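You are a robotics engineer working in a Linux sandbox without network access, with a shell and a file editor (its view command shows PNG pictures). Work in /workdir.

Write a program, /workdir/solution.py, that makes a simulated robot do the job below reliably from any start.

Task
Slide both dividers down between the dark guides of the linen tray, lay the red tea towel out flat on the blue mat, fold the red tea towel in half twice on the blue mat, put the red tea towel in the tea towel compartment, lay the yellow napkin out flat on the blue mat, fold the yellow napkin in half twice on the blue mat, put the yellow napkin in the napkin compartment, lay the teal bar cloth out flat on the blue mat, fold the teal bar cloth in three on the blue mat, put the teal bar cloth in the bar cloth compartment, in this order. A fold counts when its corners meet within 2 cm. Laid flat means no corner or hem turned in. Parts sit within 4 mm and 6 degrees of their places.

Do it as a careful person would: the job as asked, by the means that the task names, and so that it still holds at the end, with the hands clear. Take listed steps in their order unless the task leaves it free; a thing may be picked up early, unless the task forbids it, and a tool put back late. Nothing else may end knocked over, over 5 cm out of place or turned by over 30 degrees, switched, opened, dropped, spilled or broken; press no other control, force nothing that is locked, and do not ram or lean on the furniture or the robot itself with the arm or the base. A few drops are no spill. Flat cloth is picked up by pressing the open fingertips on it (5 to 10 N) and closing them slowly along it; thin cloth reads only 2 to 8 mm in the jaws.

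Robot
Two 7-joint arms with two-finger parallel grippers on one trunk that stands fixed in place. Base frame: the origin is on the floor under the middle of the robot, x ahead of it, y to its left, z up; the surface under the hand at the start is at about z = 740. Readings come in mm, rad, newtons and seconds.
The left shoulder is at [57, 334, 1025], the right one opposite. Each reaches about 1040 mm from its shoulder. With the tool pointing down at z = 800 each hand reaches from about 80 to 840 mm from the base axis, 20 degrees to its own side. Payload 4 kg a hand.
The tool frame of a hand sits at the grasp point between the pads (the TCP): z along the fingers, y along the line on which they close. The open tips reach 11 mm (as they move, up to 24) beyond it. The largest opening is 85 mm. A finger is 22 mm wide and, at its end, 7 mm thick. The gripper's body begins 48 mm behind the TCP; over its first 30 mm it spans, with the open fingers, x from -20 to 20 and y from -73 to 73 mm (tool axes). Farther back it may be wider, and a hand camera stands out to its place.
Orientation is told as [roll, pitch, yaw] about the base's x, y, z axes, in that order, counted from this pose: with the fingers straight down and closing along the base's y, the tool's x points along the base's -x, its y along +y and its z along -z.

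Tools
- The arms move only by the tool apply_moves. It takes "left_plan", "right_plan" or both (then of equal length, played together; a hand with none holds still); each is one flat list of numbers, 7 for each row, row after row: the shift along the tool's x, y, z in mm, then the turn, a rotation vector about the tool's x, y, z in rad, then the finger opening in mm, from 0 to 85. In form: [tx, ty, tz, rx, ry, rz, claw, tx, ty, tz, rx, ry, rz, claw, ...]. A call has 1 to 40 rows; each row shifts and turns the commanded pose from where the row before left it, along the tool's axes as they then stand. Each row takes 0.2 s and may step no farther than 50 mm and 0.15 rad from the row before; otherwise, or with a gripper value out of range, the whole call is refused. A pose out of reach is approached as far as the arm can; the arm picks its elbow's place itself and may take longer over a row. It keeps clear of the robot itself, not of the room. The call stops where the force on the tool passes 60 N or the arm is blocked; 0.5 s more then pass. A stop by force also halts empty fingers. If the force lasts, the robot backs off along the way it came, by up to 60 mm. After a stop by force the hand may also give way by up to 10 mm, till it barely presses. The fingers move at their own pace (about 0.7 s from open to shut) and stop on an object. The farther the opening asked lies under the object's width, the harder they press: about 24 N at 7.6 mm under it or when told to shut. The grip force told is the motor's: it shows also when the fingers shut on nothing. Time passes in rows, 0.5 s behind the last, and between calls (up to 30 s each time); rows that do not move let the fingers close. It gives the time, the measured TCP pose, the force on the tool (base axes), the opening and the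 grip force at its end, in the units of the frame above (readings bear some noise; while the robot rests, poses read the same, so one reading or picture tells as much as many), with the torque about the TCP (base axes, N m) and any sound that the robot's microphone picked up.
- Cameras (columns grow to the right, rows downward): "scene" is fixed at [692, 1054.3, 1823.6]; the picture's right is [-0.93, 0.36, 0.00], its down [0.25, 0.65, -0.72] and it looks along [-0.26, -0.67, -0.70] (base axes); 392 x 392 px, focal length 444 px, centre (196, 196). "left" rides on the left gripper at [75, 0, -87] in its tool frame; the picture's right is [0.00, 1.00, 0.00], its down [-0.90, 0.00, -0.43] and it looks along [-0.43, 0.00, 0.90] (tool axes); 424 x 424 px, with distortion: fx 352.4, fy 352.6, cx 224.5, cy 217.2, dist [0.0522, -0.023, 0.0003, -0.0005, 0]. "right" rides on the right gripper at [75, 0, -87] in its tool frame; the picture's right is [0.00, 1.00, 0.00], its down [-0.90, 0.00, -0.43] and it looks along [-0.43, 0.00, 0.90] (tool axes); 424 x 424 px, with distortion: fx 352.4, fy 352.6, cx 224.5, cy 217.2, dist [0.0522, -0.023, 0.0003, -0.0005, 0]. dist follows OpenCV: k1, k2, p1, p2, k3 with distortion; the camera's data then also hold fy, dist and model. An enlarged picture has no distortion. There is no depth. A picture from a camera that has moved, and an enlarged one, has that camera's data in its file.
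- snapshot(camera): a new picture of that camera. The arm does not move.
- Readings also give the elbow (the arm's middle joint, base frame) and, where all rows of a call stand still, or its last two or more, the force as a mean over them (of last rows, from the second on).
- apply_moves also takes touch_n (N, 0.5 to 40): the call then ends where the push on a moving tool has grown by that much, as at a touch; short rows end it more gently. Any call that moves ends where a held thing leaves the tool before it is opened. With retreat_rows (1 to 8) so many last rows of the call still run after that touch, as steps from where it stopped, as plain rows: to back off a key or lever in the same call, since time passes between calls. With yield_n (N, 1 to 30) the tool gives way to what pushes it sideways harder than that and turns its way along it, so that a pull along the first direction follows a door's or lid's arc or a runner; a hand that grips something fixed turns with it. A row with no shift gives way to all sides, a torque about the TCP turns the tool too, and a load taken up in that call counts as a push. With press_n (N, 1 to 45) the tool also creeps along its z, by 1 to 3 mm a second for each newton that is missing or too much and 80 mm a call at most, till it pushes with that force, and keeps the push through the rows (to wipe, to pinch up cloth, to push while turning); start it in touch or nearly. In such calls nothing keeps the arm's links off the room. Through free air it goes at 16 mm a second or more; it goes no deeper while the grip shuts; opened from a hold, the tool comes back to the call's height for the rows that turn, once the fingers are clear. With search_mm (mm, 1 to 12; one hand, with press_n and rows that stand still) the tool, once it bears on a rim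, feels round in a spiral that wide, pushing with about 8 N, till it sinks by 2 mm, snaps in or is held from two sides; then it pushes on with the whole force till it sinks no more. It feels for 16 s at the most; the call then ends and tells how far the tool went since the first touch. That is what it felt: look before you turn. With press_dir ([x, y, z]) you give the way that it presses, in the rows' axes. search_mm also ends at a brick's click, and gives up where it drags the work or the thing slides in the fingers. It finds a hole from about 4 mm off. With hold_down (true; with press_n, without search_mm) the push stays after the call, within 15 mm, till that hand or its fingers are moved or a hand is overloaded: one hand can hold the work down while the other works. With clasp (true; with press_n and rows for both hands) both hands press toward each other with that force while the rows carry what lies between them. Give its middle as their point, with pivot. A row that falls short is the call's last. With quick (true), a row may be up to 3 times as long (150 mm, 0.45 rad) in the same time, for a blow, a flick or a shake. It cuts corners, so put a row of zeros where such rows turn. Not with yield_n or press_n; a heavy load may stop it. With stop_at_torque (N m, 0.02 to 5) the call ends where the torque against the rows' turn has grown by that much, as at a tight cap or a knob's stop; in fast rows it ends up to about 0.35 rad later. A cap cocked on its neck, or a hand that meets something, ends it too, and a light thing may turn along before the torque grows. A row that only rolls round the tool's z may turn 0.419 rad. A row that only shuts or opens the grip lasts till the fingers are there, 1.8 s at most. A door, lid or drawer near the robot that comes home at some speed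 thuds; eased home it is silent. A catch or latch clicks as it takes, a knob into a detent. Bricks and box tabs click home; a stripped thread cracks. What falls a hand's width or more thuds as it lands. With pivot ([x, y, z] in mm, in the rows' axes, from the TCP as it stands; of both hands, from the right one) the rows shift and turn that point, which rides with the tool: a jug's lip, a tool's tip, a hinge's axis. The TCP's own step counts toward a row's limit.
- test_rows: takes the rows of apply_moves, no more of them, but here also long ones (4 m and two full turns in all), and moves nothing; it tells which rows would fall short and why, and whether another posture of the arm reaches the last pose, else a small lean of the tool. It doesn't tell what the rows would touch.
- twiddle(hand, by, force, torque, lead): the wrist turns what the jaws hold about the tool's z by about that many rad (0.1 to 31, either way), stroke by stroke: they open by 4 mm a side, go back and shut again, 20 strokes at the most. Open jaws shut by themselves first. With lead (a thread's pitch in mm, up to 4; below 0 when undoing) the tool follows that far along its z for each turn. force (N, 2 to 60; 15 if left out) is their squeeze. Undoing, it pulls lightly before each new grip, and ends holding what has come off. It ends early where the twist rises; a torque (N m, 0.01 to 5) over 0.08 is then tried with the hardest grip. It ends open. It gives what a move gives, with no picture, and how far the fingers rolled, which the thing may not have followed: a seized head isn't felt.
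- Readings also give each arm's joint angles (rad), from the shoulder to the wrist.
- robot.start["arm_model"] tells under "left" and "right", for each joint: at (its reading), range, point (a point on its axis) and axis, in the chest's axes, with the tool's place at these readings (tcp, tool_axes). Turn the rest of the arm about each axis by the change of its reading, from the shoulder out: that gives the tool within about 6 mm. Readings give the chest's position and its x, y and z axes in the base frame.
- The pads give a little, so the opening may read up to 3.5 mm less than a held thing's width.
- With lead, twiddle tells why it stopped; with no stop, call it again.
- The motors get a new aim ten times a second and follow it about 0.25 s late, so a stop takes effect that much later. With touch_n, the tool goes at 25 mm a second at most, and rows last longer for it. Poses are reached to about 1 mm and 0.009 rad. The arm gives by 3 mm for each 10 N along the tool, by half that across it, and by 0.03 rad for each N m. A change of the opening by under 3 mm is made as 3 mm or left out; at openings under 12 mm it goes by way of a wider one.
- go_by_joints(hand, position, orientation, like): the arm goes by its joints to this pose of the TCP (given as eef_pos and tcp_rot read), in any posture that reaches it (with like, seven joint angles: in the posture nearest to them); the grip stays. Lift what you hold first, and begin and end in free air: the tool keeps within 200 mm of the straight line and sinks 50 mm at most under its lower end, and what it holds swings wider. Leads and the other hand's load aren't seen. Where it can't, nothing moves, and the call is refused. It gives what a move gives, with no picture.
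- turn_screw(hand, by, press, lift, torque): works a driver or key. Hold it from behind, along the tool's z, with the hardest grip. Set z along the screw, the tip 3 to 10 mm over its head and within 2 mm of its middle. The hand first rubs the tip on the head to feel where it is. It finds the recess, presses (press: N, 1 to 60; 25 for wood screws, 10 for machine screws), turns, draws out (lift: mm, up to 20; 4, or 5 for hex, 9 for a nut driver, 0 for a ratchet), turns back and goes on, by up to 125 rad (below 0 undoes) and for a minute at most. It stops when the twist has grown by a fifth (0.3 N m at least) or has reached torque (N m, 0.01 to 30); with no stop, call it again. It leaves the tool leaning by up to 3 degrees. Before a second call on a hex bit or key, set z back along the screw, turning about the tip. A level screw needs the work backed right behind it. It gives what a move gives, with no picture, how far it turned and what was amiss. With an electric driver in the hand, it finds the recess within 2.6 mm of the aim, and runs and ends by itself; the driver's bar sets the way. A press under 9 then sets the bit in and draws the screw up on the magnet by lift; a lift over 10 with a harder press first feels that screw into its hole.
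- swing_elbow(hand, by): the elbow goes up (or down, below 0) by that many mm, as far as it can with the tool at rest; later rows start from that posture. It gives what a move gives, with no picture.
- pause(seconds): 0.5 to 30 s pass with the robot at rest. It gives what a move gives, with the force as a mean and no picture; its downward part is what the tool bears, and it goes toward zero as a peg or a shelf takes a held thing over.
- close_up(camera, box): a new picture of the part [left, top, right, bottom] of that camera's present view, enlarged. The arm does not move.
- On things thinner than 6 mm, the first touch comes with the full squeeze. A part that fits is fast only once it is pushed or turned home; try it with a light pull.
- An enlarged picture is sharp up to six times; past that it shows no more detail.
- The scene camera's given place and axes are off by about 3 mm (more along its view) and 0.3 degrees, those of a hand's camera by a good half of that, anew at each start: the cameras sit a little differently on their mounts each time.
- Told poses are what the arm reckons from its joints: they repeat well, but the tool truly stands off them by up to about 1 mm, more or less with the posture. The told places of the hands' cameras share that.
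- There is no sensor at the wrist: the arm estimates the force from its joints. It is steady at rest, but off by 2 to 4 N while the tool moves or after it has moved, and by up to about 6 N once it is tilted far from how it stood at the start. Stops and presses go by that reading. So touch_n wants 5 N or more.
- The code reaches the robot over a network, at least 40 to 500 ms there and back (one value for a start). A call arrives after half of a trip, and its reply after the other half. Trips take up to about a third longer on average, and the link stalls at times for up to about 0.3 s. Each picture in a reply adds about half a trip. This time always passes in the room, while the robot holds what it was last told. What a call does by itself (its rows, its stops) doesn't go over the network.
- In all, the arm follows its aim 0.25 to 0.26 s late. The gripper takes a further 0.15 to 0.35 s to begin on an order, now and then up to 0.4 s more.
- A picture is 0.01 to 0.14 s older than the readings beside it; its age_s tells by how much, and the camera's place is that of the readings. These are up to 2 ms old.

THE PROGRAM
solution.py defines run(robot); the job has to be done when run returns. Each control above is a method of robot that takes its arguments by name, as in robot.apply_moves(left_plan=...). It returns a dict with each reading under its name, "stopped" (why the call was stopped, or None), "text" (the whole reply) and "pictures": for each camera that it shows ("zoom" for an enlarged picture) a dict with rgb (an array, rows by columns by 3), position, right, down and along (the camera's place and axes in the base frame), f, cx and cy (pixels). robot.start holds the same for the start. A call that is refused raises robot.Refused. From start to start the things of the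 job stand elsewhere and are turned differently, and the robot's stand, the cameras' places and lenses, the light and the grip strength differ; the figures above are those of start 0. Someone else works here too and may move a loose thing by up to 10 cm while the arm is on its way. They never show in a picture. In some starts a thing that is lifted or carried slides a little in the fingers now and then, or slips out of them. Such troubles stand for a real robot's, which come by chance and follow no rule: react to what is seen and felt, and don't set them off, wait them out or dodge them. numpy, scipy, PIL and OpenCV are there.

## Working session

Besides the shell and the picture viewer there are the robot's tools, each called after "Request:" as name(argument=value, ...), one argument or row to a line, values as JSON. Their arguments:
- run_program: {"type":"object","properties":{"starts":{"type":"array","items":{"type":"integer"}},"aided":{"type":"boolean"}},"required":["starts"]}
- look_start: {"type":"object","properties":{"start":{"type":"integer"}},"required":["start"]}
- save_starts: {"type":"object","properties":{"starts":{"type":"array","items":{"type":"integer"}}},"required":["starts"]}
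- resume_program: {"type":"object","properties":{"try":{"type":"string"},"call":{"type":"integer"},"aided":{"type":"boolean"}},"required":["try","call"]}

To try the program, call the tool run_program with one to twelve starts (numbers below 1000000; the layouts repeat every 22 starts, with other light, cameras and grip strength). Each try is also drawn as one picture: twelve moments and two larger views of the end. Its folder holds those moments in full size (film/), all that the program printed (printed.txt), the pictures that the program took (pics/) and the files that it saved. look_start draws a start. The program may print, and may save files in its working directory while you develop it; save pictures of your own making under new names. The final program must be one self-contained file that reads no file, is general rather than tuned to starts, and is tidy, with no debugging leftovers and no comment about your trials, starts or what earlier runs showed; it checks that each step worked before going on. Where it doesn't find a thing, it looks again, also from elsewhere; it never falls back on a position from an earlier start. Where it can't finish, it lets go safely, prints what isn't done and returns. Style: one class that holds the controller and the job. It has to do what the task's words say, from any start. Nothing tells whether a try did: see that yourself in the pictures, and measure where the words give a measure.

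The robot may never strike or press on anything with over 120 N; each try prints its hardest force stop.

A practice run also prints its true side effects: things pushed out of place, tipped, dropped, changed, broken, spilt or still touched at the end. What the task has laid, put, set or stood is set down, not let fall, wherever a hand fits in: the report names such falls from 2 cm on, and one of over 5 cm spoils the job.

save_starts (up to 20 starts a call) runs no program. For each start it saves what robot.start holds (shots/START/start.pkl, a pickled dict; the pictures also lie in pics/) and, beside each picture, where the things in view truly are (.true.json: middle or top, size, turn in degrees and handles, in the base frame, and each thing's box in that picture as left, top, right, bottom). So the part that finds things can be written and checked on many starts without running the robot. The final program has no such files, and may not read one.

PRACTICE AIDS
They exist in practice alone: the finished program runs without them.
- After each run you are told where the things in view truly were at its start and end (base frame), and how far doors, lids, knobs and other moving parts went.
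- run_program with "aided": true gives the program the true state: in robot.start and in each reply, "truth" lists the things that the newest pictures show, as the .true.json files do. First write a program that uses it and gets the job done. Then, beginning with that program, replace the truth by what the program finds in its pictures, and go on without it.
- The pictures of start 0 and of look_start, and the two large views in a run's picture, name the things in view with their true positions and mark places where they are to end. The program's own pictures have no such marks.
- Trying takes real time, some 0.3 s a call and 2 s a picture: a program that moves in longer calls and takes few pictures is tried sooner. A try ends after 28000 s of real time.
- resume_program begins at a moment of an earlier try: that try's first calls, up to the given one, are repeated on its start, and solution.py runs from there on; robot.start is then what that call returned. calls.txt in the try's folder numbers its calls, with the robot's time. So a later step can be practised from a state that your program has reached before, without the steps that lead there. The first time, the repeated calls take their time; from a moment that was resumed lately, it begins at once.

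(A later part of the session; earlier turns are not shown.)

```bash
cd /workdir; cat dev/p2_core.py
```

```text
class LinenJob:
    def __init__(self, robot):
        self.robot = robot
        self.reading = robot.start
        self.grip = {hand: 85.0 for hand in HANDS}
        self.mount = {hand: np.zeros(6) for hand in HANDS}
        self.grey = {}
        self.mat = np.array([440., 0.])
        self.mat_turn = 0.0
        self.level = 742.0
        self.tray = self.tray_as_shown = None
        self.obstacles = []
        self.last_seen = None
        self.random = np.random.default_rng(0)

    # ------------------------------------------------------------------ moving

    def pose(self, hand):
        axes = Rotation.from_euler("xyz", self.reading[hand + "_tcp_rot"]).as_matrix() @ DOWN
        up = -axes[:, 2]
        pose = pose_at(self.reading[hand + "_eef_pos"], 0, 0, unit(up[:2]) * np.arctan2(np.hypot(*up[:2]), up[2]))
        pose[:3] = self.reading[hand + "_eef_pos"] - TIP * up
        closing = DOWN @ axes_of(pose).T @ axes[:, 1]
        joints = self.reading[hand + "_joint angles"]
        by_joint = bearing(wrist_of(hand, pose)) + SIDE[hand] * (np.pi - joints[6] - np.pi * round(joints[4] / np.pi))
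        pose[3] = by_joint + wrapped(bearing(closing) - np.pi / 2 - by_joint)
        return pose

    def poses(self, hands=HANDS):
        return {hand: self.pose(hand) for hand in hands}

    def force(self, hand):
        return np.array(self.reading.get(hand + "_mean force", self.reading[hand + "_force"]))

    def width(self, hand):
        return self.reading[hand + "_gripper_width"]

    def play(self, path, grips=None, **options):
        """Play a list of poses for one or both hands, one row each.  True if it was played to its end."""
        lead = self.path_through(path[:1], 45)[:-1]
        if grips is not None:
            grips = np.pad(np.broadcast_to(grips, len(path)), (len(lead), 0), "edge")
        path = lead + path
        for first in range(0, len(path), 40):
            plans = {}
            for hand in path[0]:
                rows, last = [], self.pose(hand)
                for number, poses in enumerate(path[first:first + 40], first):
                    axes, then = axes_of(last), axes_of(poses[hand])
                    shift = poses[hand][:3] - TIP * then[:, 2] - last[:3] + TIP * axes[:, 2]
                    if grips is not None:
                        self.grip[hand] = grips[number]
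                    rows += [*axes.T @ shift, *Rotation.from_matrix(axes.T @ then).as_rotvec(), self.grip[hand]]
                    last = poses[hand]
                plans[hand + "_plan"] = [float(value) for value in rows]
            self.reading = self.robot.apply_moves(**plans, **options)
            if self.reading["stopped"] or "out of reach" in self.reading["text"]:
                return False
        return True

    def path_through(self, stations, step=44.0):
        """Evenly paced rows from where the hands are, straight from station to station."""
        path = [self.poses(stations[0])]
        for station in stations:
            last = path[-1]
            count = 1
            for hand, pose in station.items():
                change, twist = pose - last[hand], 1 + 0.17 * max(pose[4:] @ pose[4:], last[hand][4:] @ last[hand][4:])
                count = max(count, int(np.ceil(max(np.linalg.norm(change[:3]) / step, twist * np.linalg.norm(change[3:]) / 0.135))))
            path += [{hand: last[hand] + (station[hand] - last[hand]) * (k + 1) / count for hand in station} for k in range(count)]
        return path[1:]

    def move(self, *stations, grip=None, step=44.0, **options):
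        return self.play(self.path_through(stations, step), grip, **options)

    def nudge(self, hands, by, **options):
        return self.move({hand: shifted(self.pose(hand), by) for hand in hands}, **options)

    def set_fingers(self, hands, *openings, **options):
        self.play([self.poses(hands)] * len(openings), openings, **options)

    def slide(self, hand, spot, across, by):
        """Slide a flat thing along the table under a hand's open fingertips."""
        pose = eased({hand: pose_at(spot, self.level + 70, yaws_across(hand, spot, across)[0])}, 20)[0][hand]
        if not self.travel({hand: pose}, 60):
            return
        self.move({hand: at_height(pose, self.level + 30)})
        self.move({hand: at_height(pose, self.level + 3 - tip_rise(60))}, step=5, touch_n=8)
        self.set_fingers([hand], *[60] * 6, press_n=7)
        self.nudge([hand], by, step=12, press_n=7)
        self.nudge([hand], [0, 0, 60], step=30)

    def rest_pose(self, hand):
        return pose_at((400, SIDE[hand] * 400 + SIDE[hand] * max(0, SIDE[hand] * self.mat[1])), self.level + 300, SIDE[hand] * OUTWARD)

    def route(self, goals):
        """Rows to the goals, clear of the table's things and of each other; a hand with no goal makes way."""
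        safe = self.level + 95
        now = self.poses()
        rest = {hand: self.rest_pose(hand) for hand in HANDS}
        raised = {hand: at_height(pose, max(pose[2], safe)) for hand, pose in now.items()}

        def parted(poses):
            apart = 30 * unit(poses["left"][:2] - poses["right"][:2]) + [0, 110]
            return {hand: shifted(pose, SIDE[hand] * apart) for hand, pose in poses.items()}

        options = []
        for end in [dict(raised, **goals), dict(rest, **goals)] if len(goals) == 1 else [goals]:
            over = {hand: at_height(pose, max(pose[2], safe)) for hand, pose in end.items()}
            for detour in ([], [parted(raised)], [parted(over)], [parted(raised), parted(over)], [parted(raised), rest, parted(over)]):
                stations = [raised] + detour + [over, end]
                kept = [s for s, last in zip(stations, [now] + stations) if max(np.abs(s[h] - last[h]).max() for h in HANDS) > 0.01]
                path = self.path_through(kept or [now])
                excess = np.array([faults(poses, 45) for poses in path])
                risk = (excess[:, -1] ** 2).sum() / 150 + np.maximum(excess[:, :-1] - 15, 0).sum() / 30
                options.append((risk + len(path), path))
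                if risk < 1:
                    break
        return min(options, key=lambda option: option[0])[1]

    def travel(self, goals, grip=None):
        """Take the hands to their goals, by way of their rest poses if need be.  True once they are there."""
        if grip is not None:
            self.grip.update(dict.fromkeys(goals, grip))
        for again in (False, True):
            if again:
                self.nudge(HANDS, [0, 0, 20])
                for hand in HANDS:
                    self.move({hand: shifted(self.pose(hand), [0, SIDE[hand] * 120])})
                self.move({hand: self.rest_pose(hand) for hand in HANDS})
            path = self.route(goals)
            if not self.play(path) and not self.reading["stopped"]:
                self.move(path[-1])
            if all(np.linalg.norm(self.pose(hand)[:3] - goal[:3]) < 5 for hand, goal in goals.items()):
                return True
        return False

    def go_by_joints(self, hand, pose, like):
        axes = axes_of(pose)
        self.reading = self.robot.go_by_joints(hand=hand, position=(pose[:3] - TIP * axes[:, 2]).tolist(),
                                               orientation=Rotation.from_matrix(axes @ DOWN).as_euler("xyz").tolist(), like=list(like))

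    def take_posture(self, hand):
        """Bring an arm to its own side, elbow up, with the wrist well clear of its stops."""
        self.go_by_joints(hand, self.rest_pose(hand), [-0.2, 0.2, 0., 1.55, 0., 1.4, -1.57])

    def unwind(self):
        """Put right an arm that has wound itself round, by way of a pose with shoulder and wrist straight."""
        for hand in HANDS:
            if np.abs(self.reading[hand + "_joint angles"][0:5:2]).max() > 1.6:
                self.travel({hand: self.rest_pose(hand) for hand in HANDS}, 85)
                tips = SHOULDER[hand] + [(FOREARM + HAND) * np.sin(2.2), 0, UPPER_ARM + (FOREARM + HAND) * np.cos(2.2)]
                straight = pose_at(tips, tips[2], SIDE[hand] * OUTWARD, (2.2 - np.pi, 0))
                self.move({hand: straight})
                self.go_by_joints(hand, straight, [0., 0., 0., 2.2, 0., 0., -1.57])
                self.take_posture(hand)

    # ------------------------------------------------------------------ seeing

    def develop(self, pic, camera):
        """A picture with its tints, its part that no finger hides, and its camera's true place."""
        pic = dict(pic, camera=camera, tint=tint_of(pic["rgb"], self.grey.get(camera)), clear=np.ones(pic["rgb"].shape[:2], np.uint8))
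        pic["clear"][[0, -1]] = pic["clear"][:, [0, -1]] = 0
        if camera in HANDS:
            pose = self.pose(camera)
            for way in (1, -1):
                pad = self.width(camera) / 2 - 2
                finger = [(x, way * y, z) for x in (-14, 14) for y, z in ((pad, 0), (pad + 16, 0), (pad, -45), (pad + 45, -50))]
                pixels = project(pic, pose[:3] + np.array(finger) @ axes_of(pose).T)
                cv2.fillConvexPoly(pic["clear"], cv2.convexHull(np.round(pixels).astype(np.int32)), 0)
            pic = self.remounted(pic, self.mount[camera])
        return pic

    @staticmethod
    def remounted(pic, error):
        axes = np.array([pic["right"], pic["down"], pic["along"]]).T
        right, down, along = (axes @ Rotation.from_rotvec(error[3:] / 1000).as_matrix()).T
        return dict(pic, position=pic["position"] + axes @ error[:3], right=right, down=down, along=along)

    def picture(self, camera):
        return self.develop(self.robot.snapshot(camera=camera)["pictures"][camera], camera)

    def close_up(self, hand, point, half):
        """An enlarged picture that reaches `half` a width round a point."""
        pic = self.picture(hand)
        reach = half * pic["f"] / np.linalg.norm(pic["position"] - point)
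        middle = np.clip(project(pic, point), reach, len(pic["rgb"]) - 1 - reach)
        box = [int(edge) for edge in np.r_[middle - reach, middle + reach]]
        return self.develop(self.robot.close_up(camera=hand, box=box)["pictures"]["zoom"], hand)

    def view_poses(self, hands, middle, apart=130.0, height=330.0):
        """Poses high over a place, from which each camera looks in from its hand's own side."""
        return eased({hand: pose_at(middle + [0, SIDE[hand] * apart], self.level + height, SIDE[hand] * OUTWARD) for hand in hands})[0]

    def mat_rim(self, pic, reach):
        """Points of the mat's rim in a picture, as lines of sight in the camera's axes, and their sides."""
        sights, sides = [], []
        across = np.arange(-reach, reach + 0.1, 0.25)
        for side in range(4):
            out = heading(self.mat_turn + side * np.pi / 2)
            depth, length = MAT_SIZE[side % 2] / 2, MAT_SIZE[1 - side % 2] / 2
            feet = self.mat + depth * out + np.arange(10 - length, length - 9, 8)[:, None] * normal(out)
            tint, seen = sample(pic, feet[:, None] + across[:, None] * out, self.level)
            blue = tint[..., :2] @ MAT_TINT / (MAT_TINT @ MAT_TINT)
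            odd = np.abs(cross(tint[..., :2], unit(MAT_TINT))).max(1)
            inner, outer = blue[:, :8].mean(1), blue[:, -8:].mean(1)
            good = seen.all(1) & (np.abs(inner - 1) < 0.2) & (np.abs(outer) < 0.2) & (odd < 0.08)
            share = (blue > (inner * 0.55 + outer * 0.45)[:, None]).mean(1)
            rim = feet[good] + (2 * share[good, None] - 1) * reach * out
            rays = np.c_[rim, np.full(len(rim), self.level)] - pic["position"]
            sights.append(rays @ np.array([pic["right"], pic["down"], pic["along"]]).T)
            sides += [side] * len(rim)
        return np.vstack(sights), np.array(sides, int)

    def fit_mat(self, pics):
        """Fit the mat's place, and how each hand's camera sits on its mount, to the mat's rim."""
        for reach in (14, 5):
            rims = [self.mat_rim(self.remounted(pic, self.mount[pic["camera"]]), reach) for pic in pics]

            def misfit(x):
                errors = [x[3:4] / 3, x[4:] / np.tile([0.5] * 3 + [0.8] * 3, 2)]
                for pic, (sights, sides) in zip(pics, rims):
                    cam = self.remounted(pic, x[4:].reshape(2, 6)[HANDS.index(pic["camera"])])
                    rays = sights @ np.array([cam["right"], cam["down"], cam["along"]])
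                    out = heading(x[2] / 1000 + sides * np.pi / 2).T
                    from_outside = out @ (cam["position"][:2] - x[:2]) > MAT_SIZE[sides % 2] / 2
                    drop = self.level - 2 * from_outside - cam["position"][2]
                    points = cam["position"][:2] + rays[:, :2] * (drop / rays[:, 2])[:, None]
                    blur = x[3] * drop / 400
                    errors.append((((points - x[:2]) * out).sum(1) - MAT_SIZE[sides % 2] / 2 - blur) / 1.5)
                return np.concatenate(errors)

            if len(set(np.concatenate([sides for _, sides in rims]))) < 3:
                return False
            guess = np.r_[self.mat, self.mat_turn * 1000, 0, self.mount["left"], self.mount["right"]]
            x = optimize.least_squares(misfit, guess, loss="soft_l1").x
            self.mat, self.mat_turn = x[:2], x[2] / 1000
            self.mount = dict(zip(HANDS, x[4:].reshape(2, 6)))
        return True

    def feel_level(self):
        """Learn the mat's height by setting both hands' fingertips on it."""
        poses = {hand: pose_at(self.mat + [0, SIDE[hand] * 90], self.level + 25, SIDE[hand] * OUTWARD) for hand in HANDS}
        self.travel(poses, 20)
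        self.set_fingers(HANDS, *[20] * 14, press_n=8)
        pressed = [self.pose(hand)[2] for hand in HANDS if self.force(hand)[2] > 5]
        if pressed:
            self.level = min(pressed) + 0.5

    def find_mat(self):
        """Find the mat, and learn from it how the hands' cameras really sit and see colours."""
        places = grid((500, 0), (400, 800), 2.0)
        pics = [self.picture(camera) for camera in ("scene",) + HANDS]
        for _ in range(4):
            patches = [patch_of(pic, "blue", places, self.level)[0] for pic in pics]
            blue = np.any([np.zeros(places.shape[:2], bool)] + [p for p in patches if p is not None], 0)
            if blue.any():
                middle, size, turn = cv2.minAreaRect(places[blue].astype(np.float32))
                self.mat, self.mat_turn = np.array(middle), wrapped(np.radians(turn), np.pi / 2)
                if np.abs(np.sort(size) - MAT_SIZE).max() < 25:
                    break
            self.travel(self.view_poses(HANDS, self.mat))
            pics = [self.picture(hand) for hand in HANDS]
        else:
            raise Stuck("the blue mat is not to be seen")
        self.feel_level()
        pics = []
        for x, y, height, yaw in ((130, 215, 105, 1.5), (40, 130, 285, 1.0), (-110, 225, 105, 0.5), (-40, 170, 285, 1.5)):
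            poses = {hand: pose_at(self.mat + [x, SIDE[hand] * y], self.level + height, SIDE[hand] * yaw * np.pi) for hand in HANDS}
            self.travel(eased(poses)[0], 85)
            pics += [self.picture(hand) for hand in HANDS]
        if not self.fit_mat(pics):
            raise Stuck("the rim of the blue mat is not to be seen")
        self.grey = {pic["camera"]: grey_of(pic["rgb"]) for pic in pics[-2:]}

    def on_mat(self, points, margin=0.0):
        along = heading(self.mat_turn)
        return (np.abs((points - self.mat) @ np.c_[along, normal(along)]) < MAT_SIZE / 2 + margin).all(-1)

    def shape_in(self, pics, colour, middle):
        """A cloth's outline where all the pictures agree on it, or None."""
        places = grid(middle, 300)
        views = [(pic, *patch_of(pic, colour, places, self.level + 2)) for pic in pics]
        views = [view for view in views if view[1] is not None]
        if not views:
            return None
        seen = np.any([seen for _, _, seen in views], 0)
        mask = seen & np.all([patch | ~ndimage.binary_erosion(seen, iterations=3) for _, patch, seen in views], 0)
        mask &= np.any([patch for _, patch, _ in views], 0)
        if mask.sum() < 1000:
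            return None
        mask = main_part(mask, mask)
        seen[[0, -1]] = seen[:, [0, -1]] = False
        return dict(outline=outline_of(mask, places), area=mask.sum(), middle=places[mask].mean(0),
                    whole=not (mask & ndimage.binary_dilation(~seen, iterations=4)).any())

    def sightings(self, spotted):
        """Rough places of a thing: by the scene camera, then by looking the table over."""
        places = grid((560, self.mat[1]), (360, 680), 3.0)
        for spot in [None] + list(itertools.product((620, 380), (-60, 330, -400, 120, 560))):
            camera = "scene" if spot is None else HANDS[int(self.mat[1] + spot[1] < 0)]
            if spot is not None:
                self.travel(self.view_poses([camera], np.array([spot[0], self.mat[1] + spot[1]]), 40), 85)
            mask = spotted(self.picture(camera), places)
            if mask is not None:
                yield places[mask].mean(0)

    def look_at_mat(self, colour):
        """The shape of a cloth that lies on the mat, from both hands' cameras; None if it is not there."""
        middle = self.mat
        for _ in range(2):
            self.travel(self.view_poses(HANDS, middle), 85)
            shape = self.shape_in([self.picture(hand) for hand in HANDS], colour, middle)
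            if shape is None or not self.on_mat(shape["middle"]):
                return None
            if shape["whole"]:
                break
            middle = shape["middle"]
        return shape
```

```bash
cd /workdir; cat dev/p5_fold.py dev/p6_flow.py
```

```text
    # ------------------------------------------------------------------ folding

    @staticmethod
    def facing(quad, way):
        """A figure's corners, beginning with the two of the side that lies farthest along a way."""
        return np.roll(quad, -np.argmax((quad + np.roll(quad, -1, 0)) @ way), 0)

    def lift_in_half(self, quad):
        """Lift a cloth by its middle line and trail it down doubled, with the fold, its spine, ahead."""
        quad = self.facing(quad, AHEAD)
        middles = (quad[[0, 1]] + quad[[3, 2]]) / 2
        along, width = unit(middles[1] - middles[0]), np.linalg.norm(middles[1] - middles[0])
        depth = np.linalg.norm(quad[0] + quad[1] - quad[2] - quad[3]) / 4
        opening = 42
        hang = depth - opening / 2
        middle = np.array([max(self.mat[0] - 110, 385) + depth / 2, self.mat[1] + min(MAT_SIZE[1] / 2 - width / 2 - 10, 50)])
        way, _ = self.plan_lay([(spot, normal(along)) for spot in middles + [13 * along, -13 * along]], -AHEAD, width - 27,
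                               [(AHEAD, middle + (depth / 2 - 22) * AHEAD, 0)],
                               [(hang + 85, hang + 30, 0), (hang + 60, hang - 10, 0.1), (hang, hang - 16, 0.2), (hang / 2, hang / 2 - 5, 0.3), (0, 10, 0.4)])
        if way and self.pinch(way[0], opening, most=4.5) and self.move(*way[2:6]) and self.hook("hung", "left") and self.move(*way[5:], step=25):
            self.hook("laid", "left")
            self.let_go(HANDS, 24)
        else:
            self.give_up_hold(HANDS)

    def ends_of(self, quad, out):
        """A strip's corners: the end toward `out`, then the other, each with its corner at the spine, which is ahead, first."""
        quad = self.facing(quad, out)
        return quad[[0, 1, 3, 2]] if quad[0, 0] > quad[1, 0] else quad[[1, 0, 2, 3]]

    def scoop(self, hand, ends, leaves):
        """Take the end of a folded cloth flat between the pads, near its open side.  True if they have all its leaves.

        The other hand lifts it by its spine, so that the lower finger can slide under every leaf."""
        def under(aside, reach, height=1.5, width=56):
            spot = ends[1] + aside * across - reach * out
            pose = pose_at(spot, self.level + height + 6, yaws_across(hand, spot, out)[0], 1.03 * out)
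            return shifted(pose, width / 2 * np.r_[-np.cos(1.03) * out, np.sin(1.03)] + tip_rise(width) * axes_of(pose)[:, 2])

        helper, breadth, depth, back, lift, opening = OTHER[hand], np.linalg.norm(ends[0] - ends[1]), 28, 68, 42, 56
        bite, rock, over, pinched, scooped = {2: (42, 0.07, 0, 0.6, 1.0), 4: (54, 0.06, 12, 2.15, 2.6)}[leaves]
        out, across = unit(ends[0] + ends[1] - ends[2] - ends[3]), unit(ends[0] - ends[1])
        spot = ends[0] + back * unit(ends[2] - ends[0]) - (bite / 2 - 7) * across
        yaw = max(yaws_across(helper, spot, normal(out)), key=lambda yaw: heading(yaw) @ out)
        hold = eased({helper: pose_at(spot, self.level + 20, yaw, -0.15 * out + rock * across)}, 20)[0][helper]
        if not self.travel({hand: under(breadth + 18, -70, 90), **eased({helper: at_height(hold, self.level + 70)})[0]}, opening):
            return False
        if not self.pinch({helper: hold}, bite, {helper: -across}, [0, 0, lift, 0, *-0.2 * out - rock * across], least=pinched):
            return False
        self.hook("raised")
        entry = breadth - max(bite, 52)
        self.move({hand: under(breadth + 18, -10, 20)}, {hand: under(breadth + 18, depth)}, step=30)
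        self.move({hand: under(entry, depth)}, step=12)
        self.hook("lift")
        self.nudge([helper], [0, 0, 5 - lift], step=14)
        self.set_fingers([helper], *[self.grip[helper]] * 4, press_n=5, hold_down=True)
        self.hook("pinned")
        self.move({hand: under(INSET - over, depth)}, {hand: under(INSET, depth)}, step=12)
        self.hook("in")
        self.play([{hand: under(INSET, depth, 2.5, opening * share)} for share in (1, 1, 0.75, 0.5, 0.25, 0, 0, 0)], 0)
        self.nudge([helper], [0, 0, 8])
        self.set_fingers([helper], max(32, self.grip[helper]))
        self.move(*[{helper: shifted(self.pose(helper), [*-away * out, up])} for away, up in ((20, 50), (120, 140))])
        self.hook("held", hand)
        if self.holds([hand], scooped):
            return True
        self.play([{hand: under(INSET, depth, 2.5, opening * share)} for share in (0, 0, 0.25, 0.5, 0.75, 1, 1)], opening)
        self.move({hand: under(INSET, -30, 4)}, {hand: under(INSET, -60, 80)}, step=20)
        return False

    def look_past(self, hand, colour, ends):
        """The shape of a cloth whose end a hand has just scooped up, as seen by the other hand; without it, the hand lets go."""
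        other = OTHER[hand]
        self.move(self.view_poses([other], ends[2:].mean(0), 30, 280), grip=85)
        shape = self.shape_in([self.picture(other)], colour, ends.mean(0))
        self.move({other: self.rest_pose(other)})
        if shape is None:
            self.give_up_hold([hand])
        return shape

    def fold_end_over(self, colour, quad):
        """Take a strip's left end over onto its right end."""
        ends = self.ends_of(quad, LEFTWARD)
        if not self.scoop("left", ends, 2):
            return
        shape = self.look_past("left", colour, ends)
        if shape is None:
            return
        ends, start = self.ends_of(quad_of(shape["outline"])[0], LEFTWARD), self.pose("left")
        back = unit(ends[1] - ends[3])
        end = start[:2] - ((start[:2] - ends[3]) @ back - 31) * back - 3 * AHEAD
        self.hook("ends", ends, end)
        half = np.linalg.norm(end - start[:2]) / 2
        keys = [(0.08, 0.3 * half + 10, 0.75), (0.3, 0.76 * half + 9, 0.3), (0.6, 0.76 * half + 9, 0), (0.85, 0.4 * half + 18, -0.3), (1, 18, -0.4)]
        way = [eased({"left": pose_at(start[:2] + share * (end - start[:2]), self.level + z, start[3], lean * back)})[0] for share, z, lean in keys]
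        if self.move(*way, step=28):
            self.hook("end")
            return self.let_go(["left"], 50)
        self.give_up_hold(["left"])

    def fold_in_three(self, quad):
        """Pinch a cloth a third of the way in and lay that line on the far hem, so that its three leaves zigzag."""
        quad = self.facing(quad, AHEAD)
        far, near = quad[:2], quad[[3, 2]]
        along = unit(far[1] - far[0])
        forth, drafts = -normal(along), []
        keys = [(1 / 3, 0, 0, 20), (0.54, 48, 0, 4), (0.66, 58, 0.1, 2), (0.8, 46, 0.3, 2), (0.89, 20, 0.4, 4)]
        for hands in itertools.permutations(HANDS):
            for yaws in itertools.product(*[yaws_across(hand, spot, forth) for hand, spot in zip(hands, near)]):
                drafts.append(([({hand: pose_at(spot, self.level + z, yaw, lean * forth)
                                  for hand, spot, yaw in zip(hands, near + share * (far - near) + [15 * along, -15 * along], yaws)}, rocking)
                                for share, z, lean, rocking in keys], 0))
        way, _ = best_way(drafts)
        if way and self.pinch(way[0], 56, dict.fromkeys(HANDS, forth), [*8 * forth, 25]) and self.move(*way[1:], step=20):
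            self.hook("end")
            self.let_go(HANDS, 30)
        else:
            self.give_up_hold(HANDS)

    # ------------------------------------------------------------------ putting away

    def compartment(self, colour):
        return self.tray[:2] + np.mean(CLOTHS[colour]["compartment"]) * heading(self.tray[3])

    def carry(self, colour, quad):
        """Take a folded cloth by its open end and trail it into its compartment.  True if it was set down there.

        The hand leans as it did in taking it: so the leaves land as they lay."""
        ends = self.ends_of(quad, -LEFTWARD)
        shape = self.scoop("right", ends, 4) and self.look_past("right", colour, ends)
        if not shape:
            return False
        edge, far = (ends[k + 1] + INSET * unit(ends[k] - ends[k + 1]) for k in (0, 2))
        start, out, hang = self.pose("right"), unit(edge - far), np.linalg.norm(edge - far) - 24
        last_lean, free_lean = np.interp([270 - hang, 236 - hang], [40, 60, 80, 100, 125, 150], [0, 0.3, 0.5, 0.63, 0.88, 1])
        trail = -normal(heading(wrapped(self.tray[3], np.pi)))
        first = self.compartment(colour) + ((start[:2] - shape["middle"]) @ normal(out) - 1) * normal(trail) - 130 * trail
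        way = [pose_at(start[:2] - 0.2 * hang * out, self.level + 0.5 * hang, start[3], out),
               pose_at(start[:2] - 0.6 * hang * out, self.level + hang + 66, start[3], 0.7 * out)]
        way += [pose_at(first + along * trail, self.level + 6 + z, start[3] + wrapped(bearing(trail) - bearing(out)), lean * trail)
                for along, z, lean in ((25, hang + 60, 0.7), (32, hang + 10, 1.03), (hang / 2 + 20, hang / 2 + 15, 1.03),
                                       (hang - 20, 50, min(last_lean + 0.3, 1.03)), (hang, 15, last_lean),
                                       (hang + 2, 18, last_lean), (hang + 34, 8 + 11 * free_lean, free_lean), (hang + 38, 80, free_lean))]
        way = [eased({"right": pose}, 0.6)[0] for pose in way]
        if not (self.move(*way[:3], step=30) and self.move(*way[3:-3], step=25) and self.holds(["right"])):
            self.give_up_hold(["right"])
            return False
        self.hook("end", "right")
        self.move(way[-3], way[-3], way[-3], grip=26)
        self.move(way[-2], step=10)
        self.move(way[-1], step=30)
        return True

    def carry_strip(self, colour, quad):
        """Squeeze a long, narrow pad across near both its ends, and set it down in its compartment.  True if it was set down there."""
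        def holding(middle, along, z):
            return {hand: pose_at(middle + SIDE[hand] * 66 * along, self.level + z, SIDE[hand] * OUTWARD + bearing(along) - np.pi / 2,
                                  SIDE[hand] * leans[hand] * along) for hand in HANDS}

        quad = self.facing(quad, LEFTWARD)
        start = quad.mean(0), unit(quad[:2].mean(0) - quad[2:].mean(0))
        goal = self.compartment(colour), normal(heading(wrapped(self.tray[3], np.pi)))
        leans = {"left": 0.05, "right": 0.05}
        while leans["left"] < 0.8 and max(faults(holding(*goal, z)).max() for z in (10, 110)) > 0:
            leans["left"] += 0.05
        if not self.pinch(holding(*start, 0), 85, pile=22):
            self.let_go(HANDS, 85)
            return False
        if not (self.move(*[eased(holding(*place, 110))[0] for place in (start, goal)], step=30)
                and self.move(holding(*goal, 22), step=15) and self.holds(HANDS)):
            self.give_up_hold()
            return False
        self.hook("end", "right")
        self.set_fingers(HANDS, 68)
        self.nudge(HANDS, [0, 0, 90], step=20)
        return True

    def hook(self, tag, *what):
        return True

    # ------------------------------------------------------------------ the job

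    # A check weighs each flaw against its limit.  The limits widen by `leeway` when a cloth is overdue.

    def flat_quad(self, shape, colour, leeway):
        """The corners of a cloth that lies flat on the mat, else None."""
        size, (quad, misfit) = np.array(CLOTHS[colour]["size"]), quad_of(shape["outline"])
        sides = np.sort(np.linalg.norm(quad - np.roll(quad, 1, 0), axis=1))
        blunt = max(np.linalg.norm(shape["outline"] - corner, axis=1).min() for corner in quad)
        flaws = np.array([350 * abs(1 - shape["area"] / size.prod()), 1.4 * misfit, 1.3 * blunt,
                          np.abs(np.repeat(np.sort(size), 2) - sides).max()]) / CLOTHS[colour]["crinkle"]
        self.hook("flaws", list(flaws))
        return quad if max(flaws) < 1 + leeway / 4 and self.on_mat(quad, 8 + 50 * leeway).all() else None

    def folded_quad(self, shape, size, leeway):
        """The corners of a folded cloth whose leaves lie square on each other, else None."""
        quad, misfit = quad_of(shape["outline"])
        flaws = [abs(0.985 - shape["area"] / size.prod()) / 0.05, misfit / 11.5, excess_of(shape["outline"], size) / 8]
        self.hook("flaws", flaws)
        return quad if max(flaws) < 1 + leeway else None

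    def quad_in_tray(self, pic, colour, size, leeway):
        """The corners of a folded cloth that lies square in its compartment, else None."""
        places = grid(self.compartment(colour), (120, 170))
        tint, seen = sample(pic, places, self.level + 12)
        sure = colour_masks(tint, colour)[1] & seen
        inside = (places - self.tray[:2]) @ box_axes(self.tray)[:2, :2]
        maybe = unlike_bamboo(tint, colour) & seen & (np.abs(inside) < INSIDE / 2 + 6).all(-1) & (distance_to(sure) < 26)
        patch = ndimage.binary_opening(ndimage.binary_fill_holes(ndimage.binary_closing(sure | maybe, iterations=2)), np.ones((15, 15)))
        if (patch & sure).sum() < 2000:
            return None
        patch = main_part(patch, sure)
        outline, (low, high), (along, across) = outline_of(patch, places), CLOTHS[colour]["compartment"], inside[patch].T
        beyond = max(low - along.min(), along.max() - high, np.abs(across).max() - INSIDE[1] / 2)
        flaws = [abs(0.975 - patch.sum() / size.prod()) / 0.14, excess_of(outline, size) / 23, beyond / 8]
        self.hook("put", flaws)
        return quad_of(outline)[0] if max(flaws) < 1 + leeway else None

    def corners_meet(self, colour, quad, leeway):
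        """Whether the corners of a twice folded cloth lie together.  The view is as slant as the tray's walls allow."""
        ends = self.ends_of(quad, -LEFTWARD)
        tip, axes = ends[1], np.array([unit(ends[0] - ends[1]), unit(ends[3] - ends[1])])
        room, z = np.full(2, np.inf), self.level + 4
        if depth_in(footprint(self.tray, TRAY), tip) > 0:
            room, z = axes @ (tip - self.compartment(colour)) + [np.ptp(CLOTHS[colour]["compartment"]) / 2, INSIDE[1] / 2], z + 6
        eye = tip - 165 * np.clip(room / 50, (0.2, 0.3), (0.55, 1)) @ axes
        out = unit(eye - tip)
        pose = pose_at(eye - 96 * out, self.level + 80, wrapped(bearing(-out)) - 2 * np.pi, 0.2 * out)
        self.travel(eased({"right": pose})[0], 85)
        corners = np.array(leaf_corners(self.close_up("right", np.r_[tip + 18 * axes.sum(0), z], 52), colour, tip, axes, z))
        spread = np.linalg.norm(corners[:, None] - corners, axis=2).max() if len(corners) else np.inf
        self.hook("meet", spread, tip, axes, z)
        return spread < 21.5 + 5 * leeway

    def is_put_away(self, colour, size, leeway):
        """Whether the folded cloth lies in its compartment, with its leaves square on each other."""
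        for shift, yaw in ((50, np.pi - OUTWARD), (-50, -OUTWARD)):
            self.travel(eased({"right": pose_at(self.compartment(colour) + [0, shift], self.level + 260, yaw)})[0], 85)
            quad = self.quad_in_tray(self.picture("right"), colour, size, leeway)
            if quad is None:
                return False
        return CLOTHS[colour]["leaves"] == 3 or self.corners_meet(colour, quad, leeway)

    def put_away(self, colour, quad):
        """Take the folded cloth a step toward its compartment.  True once it has been set down there."""
        if self.tray_has_moved():
            self.find_tray()
        if CLOTHS[colour]["leaves"] == 3:
            return self.carry_strip(colour, quad)
        quad = self.facing(quad, LEFTWARD)
        room = quad[2:, 1].mean() - footprint(self.tray, TRAY)[:, 1].max()
        if room < 160:
            self.slide("left", quad[:2].mean(0) - 30 * LEFTWARD, quad[1] - quad[0], (178 - room) * LEFTWARD)
            return False
        return self.carry(colour, quad)

    def fold_and_put_away(self, colour, leeway):
        """Fold a cloth that has been laid on the mat, and put it away.  True if it ends neat in its compartment.

        After each step, its outline on the mat tells whether the step is done, or can be tried again, or has spoilt it."""
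        cloth = CLOTHS[colour]
        whole = np.array(cloth["size"])
        if cloth["leaves"] == 3:
            steps = [(whole, self.fold_in_three)]
            folded, slack = whole / [1, 3] + [0, cloth["thickness"]], leeway + 0.6
        else:
            steps = [(whole, self.lift_in_half), (whole / [1, 2], lambda quad: self.fold_end_over(colour, quad))]
            folded, slack = whole / 2, leeway + 0.2
        steps.append((folded, lambda quad: self.put_away(colour, quad)))
        stages, tries = [0], np.zeros(len(steps))
        while tries.max() < 4:
            self.unwind()
            shape = self.look_at_mat(colour)
            if shape is None or not shape["whole"]:
                return False
            quads = {stage: self.folded_quad(shape, steps[stage][0], slack + 0.3 * (tries[stage] > 0)) if stage
                     else self.flat_quad(shape, colour, leeway) for stage in stages}
            stage = next((stage for stage in stages if quads[stage] is not None), None)
            self.hook("stage", stage, quads.get(stage))
            if stage is None or stage == 2 and not self.corners_meet(colour, quads[stage], leeway):
                self.last_seen = shape
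                return False
            if steps[stage][1](quads[stage]):
                return self.is_put_away(colour, folded, leeway)
            tries[stage] += 1
            stages = range(stage, min(stage + 2, len(steps)))
        return False

    def do_cloth(self, colour):
        """Spread a cloth, fold it and put it away, beginning anew whenever it does not come out neat."""
        self.last_seen = None
        while self.reading["time_s"] < PATIENCE:
            try:
                self.unwind()
                shape, self.last_seen = self.last_seen or self.find_cloth(colour), None
                if not self.open_in_air(shape, colour):
                    self.give_up_hold()
                overdue = self.reading["time_s"] / PATIENCE - CLOTHS[colour]["due"]
                if self.fold_and_put_away(colour, np.clip(4 * overdue, 0, 0.7)):
                    return
            except self.robot.Refused:
                self.give_up_hold()
        raise Stuck(f"the {CLOTHS[colour]['name']} does not come out neat")

    def set_up(self):
        for hand in HANDS:
            self.take_posture(hand)
        self.find_mat()
        self.find_tray()

    def run(self):
        steps = [("finding the mat and the tray", self.set_up, ())]
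        steps += [(f"fitting divider {number}", self.fit_divider, (slot,)) for number, slot in enumerate(SLOTS, 1)]
        steps += [(f"folding and putting away the {cloth['name']}", self.do_cloth, (colour,)) for colour, cloth in CLOTHS.items()]
        try:
            while steps:
                steps[0][1](*steps[0][2])
                steps.pop(0)
        except (Stuck, self.robot.Refused) as trouble:
            print(f"Stopped: {trouble}.  Not done: {'; '.join(name for name, _, _ in steps)}.")
            self.give_up_hold()
        else:
            self.travel({hand: self.rest_pose(hand) for hand in HANDS}, 85)
            print("The dividers are in, and the three cloths lie folded in their compartments.")


def run(robot):
    LinenJob(robot).run()
```

```bash
cd /workdir; sed -n 1,230p dev/p4_cloth.py
```

```text
    # ------------------------------------------------------------------ handling cloth

    def work_fingers(self, hands, widths, draws, force):
        """Press the fingertips on the cloth and take them through the widths.

        A hand with a way in `draws` moves so that its finger on that side stays in its place."""
        for _ in range(3):
            now, first = self.poses(hands), min(self.width(hand) for hand in hands)
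            path = [{hand: shifted(now[hand], [*draws.get(hand, np.zeros(2)) * (first - width) / 2, tip_rise(first) - tip_rise(width)])
                     for hand in hands} for width in widths]
            downward = {"press_dir": (-axes_of(*now.values())[2]).tolist()} if len(now) == 1 else {}
            if self.play(path, widths, press_n=force, **downward):
                return
            reached = min(self.width(hand) for hand in hands)
            widths = [reached] * 3 + [width for width in widths[:-1] if (width - reached) * (widths[-1] - reached) > 0] + widths[-1:]

    def pinch(self, poses, opening, draws={}, lift=(0, 0, 30), pile=0.0, least=0.6, most=None):
        """Pinch the cloth at the given poses and raise it a little.  True if every hand holds more than `least` of it.

        A hand that has too little tries again with a wider bite.  With `most`, the pinch has to be
        no thicker than that and to succeed at once; otherwise the cloth is smoothed out again."""
        def at(height):
            return {hand: at_height(poses[hand], self.level + height + pile * (height > 10) + 11 * np.sin(np.linalg.norm(poses[hand][4:])) - tip_rise(opening))
                    for hand in empty}

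        empty = list(poses)
        if not self.travel(eased(at(65), 20)[0], opening):
            return False
        for _ in range(3):
            if not self.move(at(32), grip=opening):
                break
            self.move(at(7), step=5, touch_n=7)
            if any(self.pose(hand)[2] > pose[2] and self.force(hand)[2] > 4 for hand, pose in at(16).items()):
                break
            self.work_fingers(empty, [opening] * 5 + [*np.arange(opening - 5, 12, -5), 0, 0], draws, 10)
            self.hook("shut", [self.width(hand) for hand in poses])
            if most and any(self.holds([hand], most) for hand in poses):
                self.work_fingers(empty, [0, 0], {}, 3)
            clean = not (most and any(self.holds([hand], most) for hand in poses))
            shut = {hand: at_height(pose, max(pose[2], self.level + 5)) for hand, pose in self.poses(poses).items()}
            if clean and self.holds(poses, least):
                self.move({hand: shifted(pose, lift) for hand, pose in shut.items()})
            empty = [hand for hand in poses if not self.holds([hand], least)]
            self.hook("pinched", [self.width(hand) for hand in poses])
            if clean and not empty:
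                return True
            self.move(shut)
            if most:
                self.work_fingers(list(poses), [0, 0, *np.arange(15, opening + 6, 5)], {}, 8)
                self.nudge(poses, [0, 0, 60], step=30)
                return False
            self.let_go(empty, 18, 30)
            opening = min(opening + 8, 85)
        return False

    def holds(self, hands, least=0.6):
        return all(self.width(hand) > least for hand in hands)

    def let_go(self, hands, opening, rise=60.0):
        self.set_fingers(hands, opening)
        self.nudge(hands, [0, 0, rise], step=30)

    def give_up_hold(self, hands=HANDS):
        """Trail whatever the hands still hold down on the mat, and let go."""
        hands = sorted(hands, key=lambda hand: (self.holds([hand]), self.pose(hand)[2]))
        for hand in hands:
            pose = self.pose(hand)
            if hand == hands[-1] and self.holds([hand]):
                height = pose[2] - self.level
                toward = unit(self.mat - pose[:2]) * min(height, np.linalg.norm(self.mat - pose[:2]) + 60) * (height > 70)
                self.move(eased({hand: pose_at(pose[:2] + toward, self.level + 25, pose[3])})[0], step=30)
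            self.set_fingers([hand], 50)
            self.nudge([hand], [0, 0, 30] - 50 * axes_of(self.pose(hand))[:, 2], step=30)
            self.move({hand: self.rest_pose(hand)})

    def plan_lay(self, holds, inward, span, landings, profile, face=1):
        """A way to lift a cloth by two holds, keep them `span` apart and trail it down, with its cost.

        A hold is a spot and the direction in which the fingers close.  The cloth lies toward `inward`.
        The profile gives the way down as (distance to go, height, lean)."""
        drafts = []
        for (left, right), (trail, end, price) in itertools.product((holds, holds[::-1]), landings):
            line, centre = left[0] - right[0], (left[0] + right[0]) / 2
            outward = -face * np.sign(cross(line, inward)) * normal(line)
            turn = wrapped(bearing(trail) - bearing(outward))
            top, height = end - profile[0][0] * trail, profile[0][1]
            keys = [(centre, 0, 0, np.linalg.norm(line), 0, 20), (centre, 60, 0, span - 3, 0, 4),
                    ((2 * centre + top) / 3, max(height * 0.6, 80), 0.25, span - 3, 0, 1),
                    ((centre + 2 * top) / 3, height * 0.9, 0.65, span - 3, 0, 1), (top, height, 1, span - 3, 0, 1)]
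            keys += [(end - back * trail, z, 1, span, lean, 1 if back else 8) for back, z, lean in profile]
            for yaws in itertools.product(yaws_across("left", *left), yaws_across("right", *right)):
                stations = [({hand: pose_at(middle + SIDE[hand] * apart / 2 * heading(bearing(line) + turn * share),
                                            self.level + z, yaw + turn * share, lean * trail)
                              for hand, yaw in zip(HANDS, yaws)}, rocking) for middle, z, share, apart, lean, rocking in keys]
                drafts.append((stations, price + 0.1 * abs(turn)))
        return best_way(drafts)

    def line_of_hands(self):
        return self.pose("left")[:2] - self.pose("right")[:2]

    def tension(self):
        return (self.force("right") - self.force("left"))[:2] @ unit(self.line_of_hands()) / 2

    def stretch(self, longest):
        """Part the hands till the cloth between them is just taut; gives by how much they have parted."""
        line = self.line_of_hands()
        for _ in range(3 * (self.tension() < 3.5)):
            room = longest - np.linalg.norm(self.line_of_hands())
            parted = {hand: shifted(self.pose(hand), SIDE[hand] * room / 2 * unit(line)) for hand in HANDS}
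            if room < 5 or self.move(parted, step=5, touch_n=5) or self.tension() > 1.8 or not self.holds(HANDS):
                break
        return self.line_of_hands() - line - (1.5 * np.clip(self.tension(), 0, 14) + 2) * unit(line)

    # ------------------------------------------------------------------ spreading
    # The cloth is hung up by a pinch in its middle.  A corner that hangs out is taken flat between the
    # pads, and the free hand runs down its hem to the next corner.  So no corner gets a crease.

    def work_place(self):
        return np.array([self.mat[0], np.clip(0, self.mat[1] - 110, self.mat[1] + 20)])

    def is_free(self, spot):
        """Whether fingers can come down on a spot: on the table or in a compartment, and clear of the divider rest."""
        along, across = (spot - self.tray[:2]) @ box_axes(self.tray)[:2, :2]
        if abs(across) < INSIDE[1] / 2 - 40 and abs(along) < INSIDE[0] / 2 - 40:
            return np.abs(along - np.array(SLOTS)).min() > 40
        return spot[0] > self.mat[0] - MAT_SIZE[0] / 2 - 5 and all(
            depth_in(box, spot) < -28 for box in self.obstacles + [footprint(self.tray, TRAY)])

    def find_cloth(self, colour):
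        """The shape of a cloth, wherever it lies."""
        for middle in self.sightings(lambda pic, places: patch_of(pic, colour, places, self.level + 10)[0]):
            hand = "left" if middle[1] > -100 else "right"
            for _ in range(2):
                self.travel(self.view_poses([hand], middle, 10), 85)
                shape = self.shape_in([self.picture(hand)], colour, middle)
                if shape is None or shape["whole"]:
                    break
                middle = shape["middle"]
            if shape is not None:
                return shape
        raise Stuck(f"the {CLOTHS[colour]['name']} is not to be seen")

    def hang_up(self, shape, colour):
        """Pinch a cloth off its middle, so that one corner hangs lowest, and hold it up over the mat.

        Gives the hand that has it, or None."""
        outline, diagonal, drafts = shape["outline"], np.hypot(*CLOTHS[colour]["size"]), []
        offsets = (outline[::12] - shape["middle"]) * self.random.uniform(0.3, 0.5, (len(outline[::12]), 1))
        spots = shape["middle"] + offsets
        merits = np.array([min(depth_in(outline, spot), 30.) * self.is_free(spot) for spot in spots])
        merits += (merits > 12) * np.linalg.norm(offsets, axis=1) / 2
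        for index in [*np.argsort(-merits)[:3], np.argmin(spots[:, 0] + 1000 * (merits <= 12))]:
            for hand, across in itertools.product(HANDS, (AHEAD, LEFTWARD)):
                for yaw in yaws_across(hand, spots[index], across) if merits[index] > 8 else ():
                    stations = [(pose_at(spots[index], self.level, yaw), 20), (pose_at(spots[index], self.level + 60, yaw), 20),
                                (pose_at((3 * spots[index] + self.work_place()) / 4, self.level + 0.8 * diagonal, yaw), 1),
                                (pose_at(self.work_place(), self.level + min(diagonal, 420), SIDE[hand] * 0.85 * np.pi), 1)]
                    drafts.append(([({hand: pose}, rocking) for pose, rocking in stations], 0.3 * (hand == "right") - merits[index] / 100))
        way, _ = best_way(drafts, 6)
        if way is None:
            raise Stuck(f"the {CLOTHS[colour]['name']} is out of reach")
        (hand,) = way[0]
        self.travel({OTHER[hand]: self.rest_pose(OTHER[hand])})
        return hand if self.pinch(way[0], 44, pile=14) and self.move(*way[2:], step=35) and self.holds([hand]) else None

    def side_view(self, hand, colour, azimuth):
        """Look from the side at a cloth that hangs low over the mat.

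        Gives the camera's place; for each downward tip of the outline, the lines of sight to it and
        to its edges; and a test that tells which places the cloth may fill."""
        axis, out = self.work_place(), heading(azimuth)
        pose = pose_at(axis, self.level + 75, azimuth + SIDE[hand] * np.pi, 0.77 * out)
        self.move(eased({hand: shifted(pose, np.r_[265 * out, 124] - axes_of(pose) @ CAMERA)})[0], grip=85)
        pic = self.picture(hand)
        eye, places = pic["position"], grid((0, self.level + 60), (160, 120))
        xy, z = axis + places[..., :1] * normal(out), places[..., 1]
        behind = lifted(pic, xy, np.minimum(z, eye[2] - 1)[..., None], self.level)
        tint, seen = sample(pic, xy, z)
        seen &= np.linalg.norm(behind - xy, axis=-1) < 750
        maybe, sure = colour_masks(tint, colour)
        near = distance_to(sure)
        hides_mat = self.on_mat(behind, -6) & (tint[..., :2] @ MAT_TINT < 0.65 * MAT_TINT @ MAT_TINT)
        labels, _ = ndimage.label(ndimage.binary_opening(seen & (hides_mat | maybe & (near < 30)), np.ones((1, 3))))
        parts = np.flatnonzero(np.bincount(labels[sure | (hides_mat & (near < 70))])[1:] > 40) + 1
        inner, tips = ndimage.binary_erosion(seen, iterations=3), []
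        for label in parts:
            outline = outline_of(labels == label, places)
            heights = outline[:, 1] + 1e-6 * np.arange(len(outline))
            for index in np.flatnonzero(heights == ndimage.minimum_filter1d(heights, 31, mode="wrap")):
                tip, *edges = points = outline[(index + np.array([0, -26, 26])) % len(outline)]
                if inner[tuple(np.round(tip - places[0, 0]).astype(int))] and cross(*(edges - tip)) < 60:
                    tips.append(np.c_[axis + points[:, :1] * normal(out), points[:, 1]] - eye)

        def may_fill(points):
            hits = eye + (points - eye) * ((axis - eye[:2]) @ out) / ((points - eye)[:, :2] @ out)[:, None]
            cells = np.c_[(hits[:, :2] - axis) @ normal(out), hits[:, 2]] - places[0, 0]
            return ndimage.map_coordinates(np.isin(labels, parts) | ~seen, cells.T, order=0, cval=1)

        self.hook("view", eye, tips)
        return eye, sorted(tips, key=lambda sights: sights[0, 2])[:5], may_fill

    def corner_holds(self, hand, colour):
        """The ways to take a corner of the cloth that hangs from the other hand.

        Each tells the holder's yaw that turns the corner's edge to this hand, the spot to take as seen from the
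        holder, the hand's roll, the slant of the far hem, a cost, and what share of the fingers may meet cloth."""
        side, holder = SIDE[hand], self.pose(OTHER[hand])
        azimuths = sorted(side * np.array([0.75, 1.3, 1.85]), key=lambda azimuth: abs(azimuth - bearing(self.pose(hand)[4:])))
        eyes, tips, tests = zip(*[self.side_view(hand, colour, azimuth) for azimuth in azimuths])
        lowest = min([eye[2] + found[0][0, 2] for eye, found in zip(eyes, tips) if found], default=0)
        for match in itertools.product(*[[(eye, sight) for sight in found] + [None] for eye, found in zip(eyes, tips)]):
            if match.count(None) > 1:
                continue
            seen_from, sights = zip(*filter(None, match))
            tip, miss = meeting_point(seen_from, [sight[0] for sight in sights])
            if miss > (1.5 if None in match else 4) or tip[2] < self.level + 8 or not all(may_fill(tip + NEAR_TIP).any() for may_fill in tests):
                continue
            hems, misfit = hems_at(tip, seen_from, sights)
            misfit += 0.4 * (None in match)
            for near, far in (hems, hems[::-1]):
                face, spot = np.cross(near, far), tip + 13 * near + 14 * far
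                out = unit(normal(face[:2])) * np.sign(normal(face[:2]) @ (near - far)[:2])
                x, y, _ = axes_of(pose_at(spot, 0, bearing(out) + np.pi, 1.5 * out)).T
                roll = np.clip(np.arctan((face @ x) / (face @ y)), -0.6, 0.6)
                jaws = spot + (JAWS + [0, 0, 12]) @ axes_of(pose_at(spot, 0, bearing(out) + np.pi + roll, 1.5 * out)).T
                risk = np.all([may_fill(jaws) for may_fill in tests], 0).mean()
                cost = miss / 10 + 2 * misfit + 0.7 * far[2] + face[2] ** 2 + (tip[2] - lowest) / 60 + max(0, (holder[:2] - tip[:2]) @ out) / 80
                self.hook("tip", tip, miss, misfit, cost, risk, wrapped(side * 1.35 - bearing(out)))
                for turn in wrapped(side * 1.35 - bearing(out)) + np.array([0, 2, -2]) * np.pi:
                    if wrist_room(OTHER[hand], shifted(holder, [0, 0, 0, turn])) > 0.25:
```

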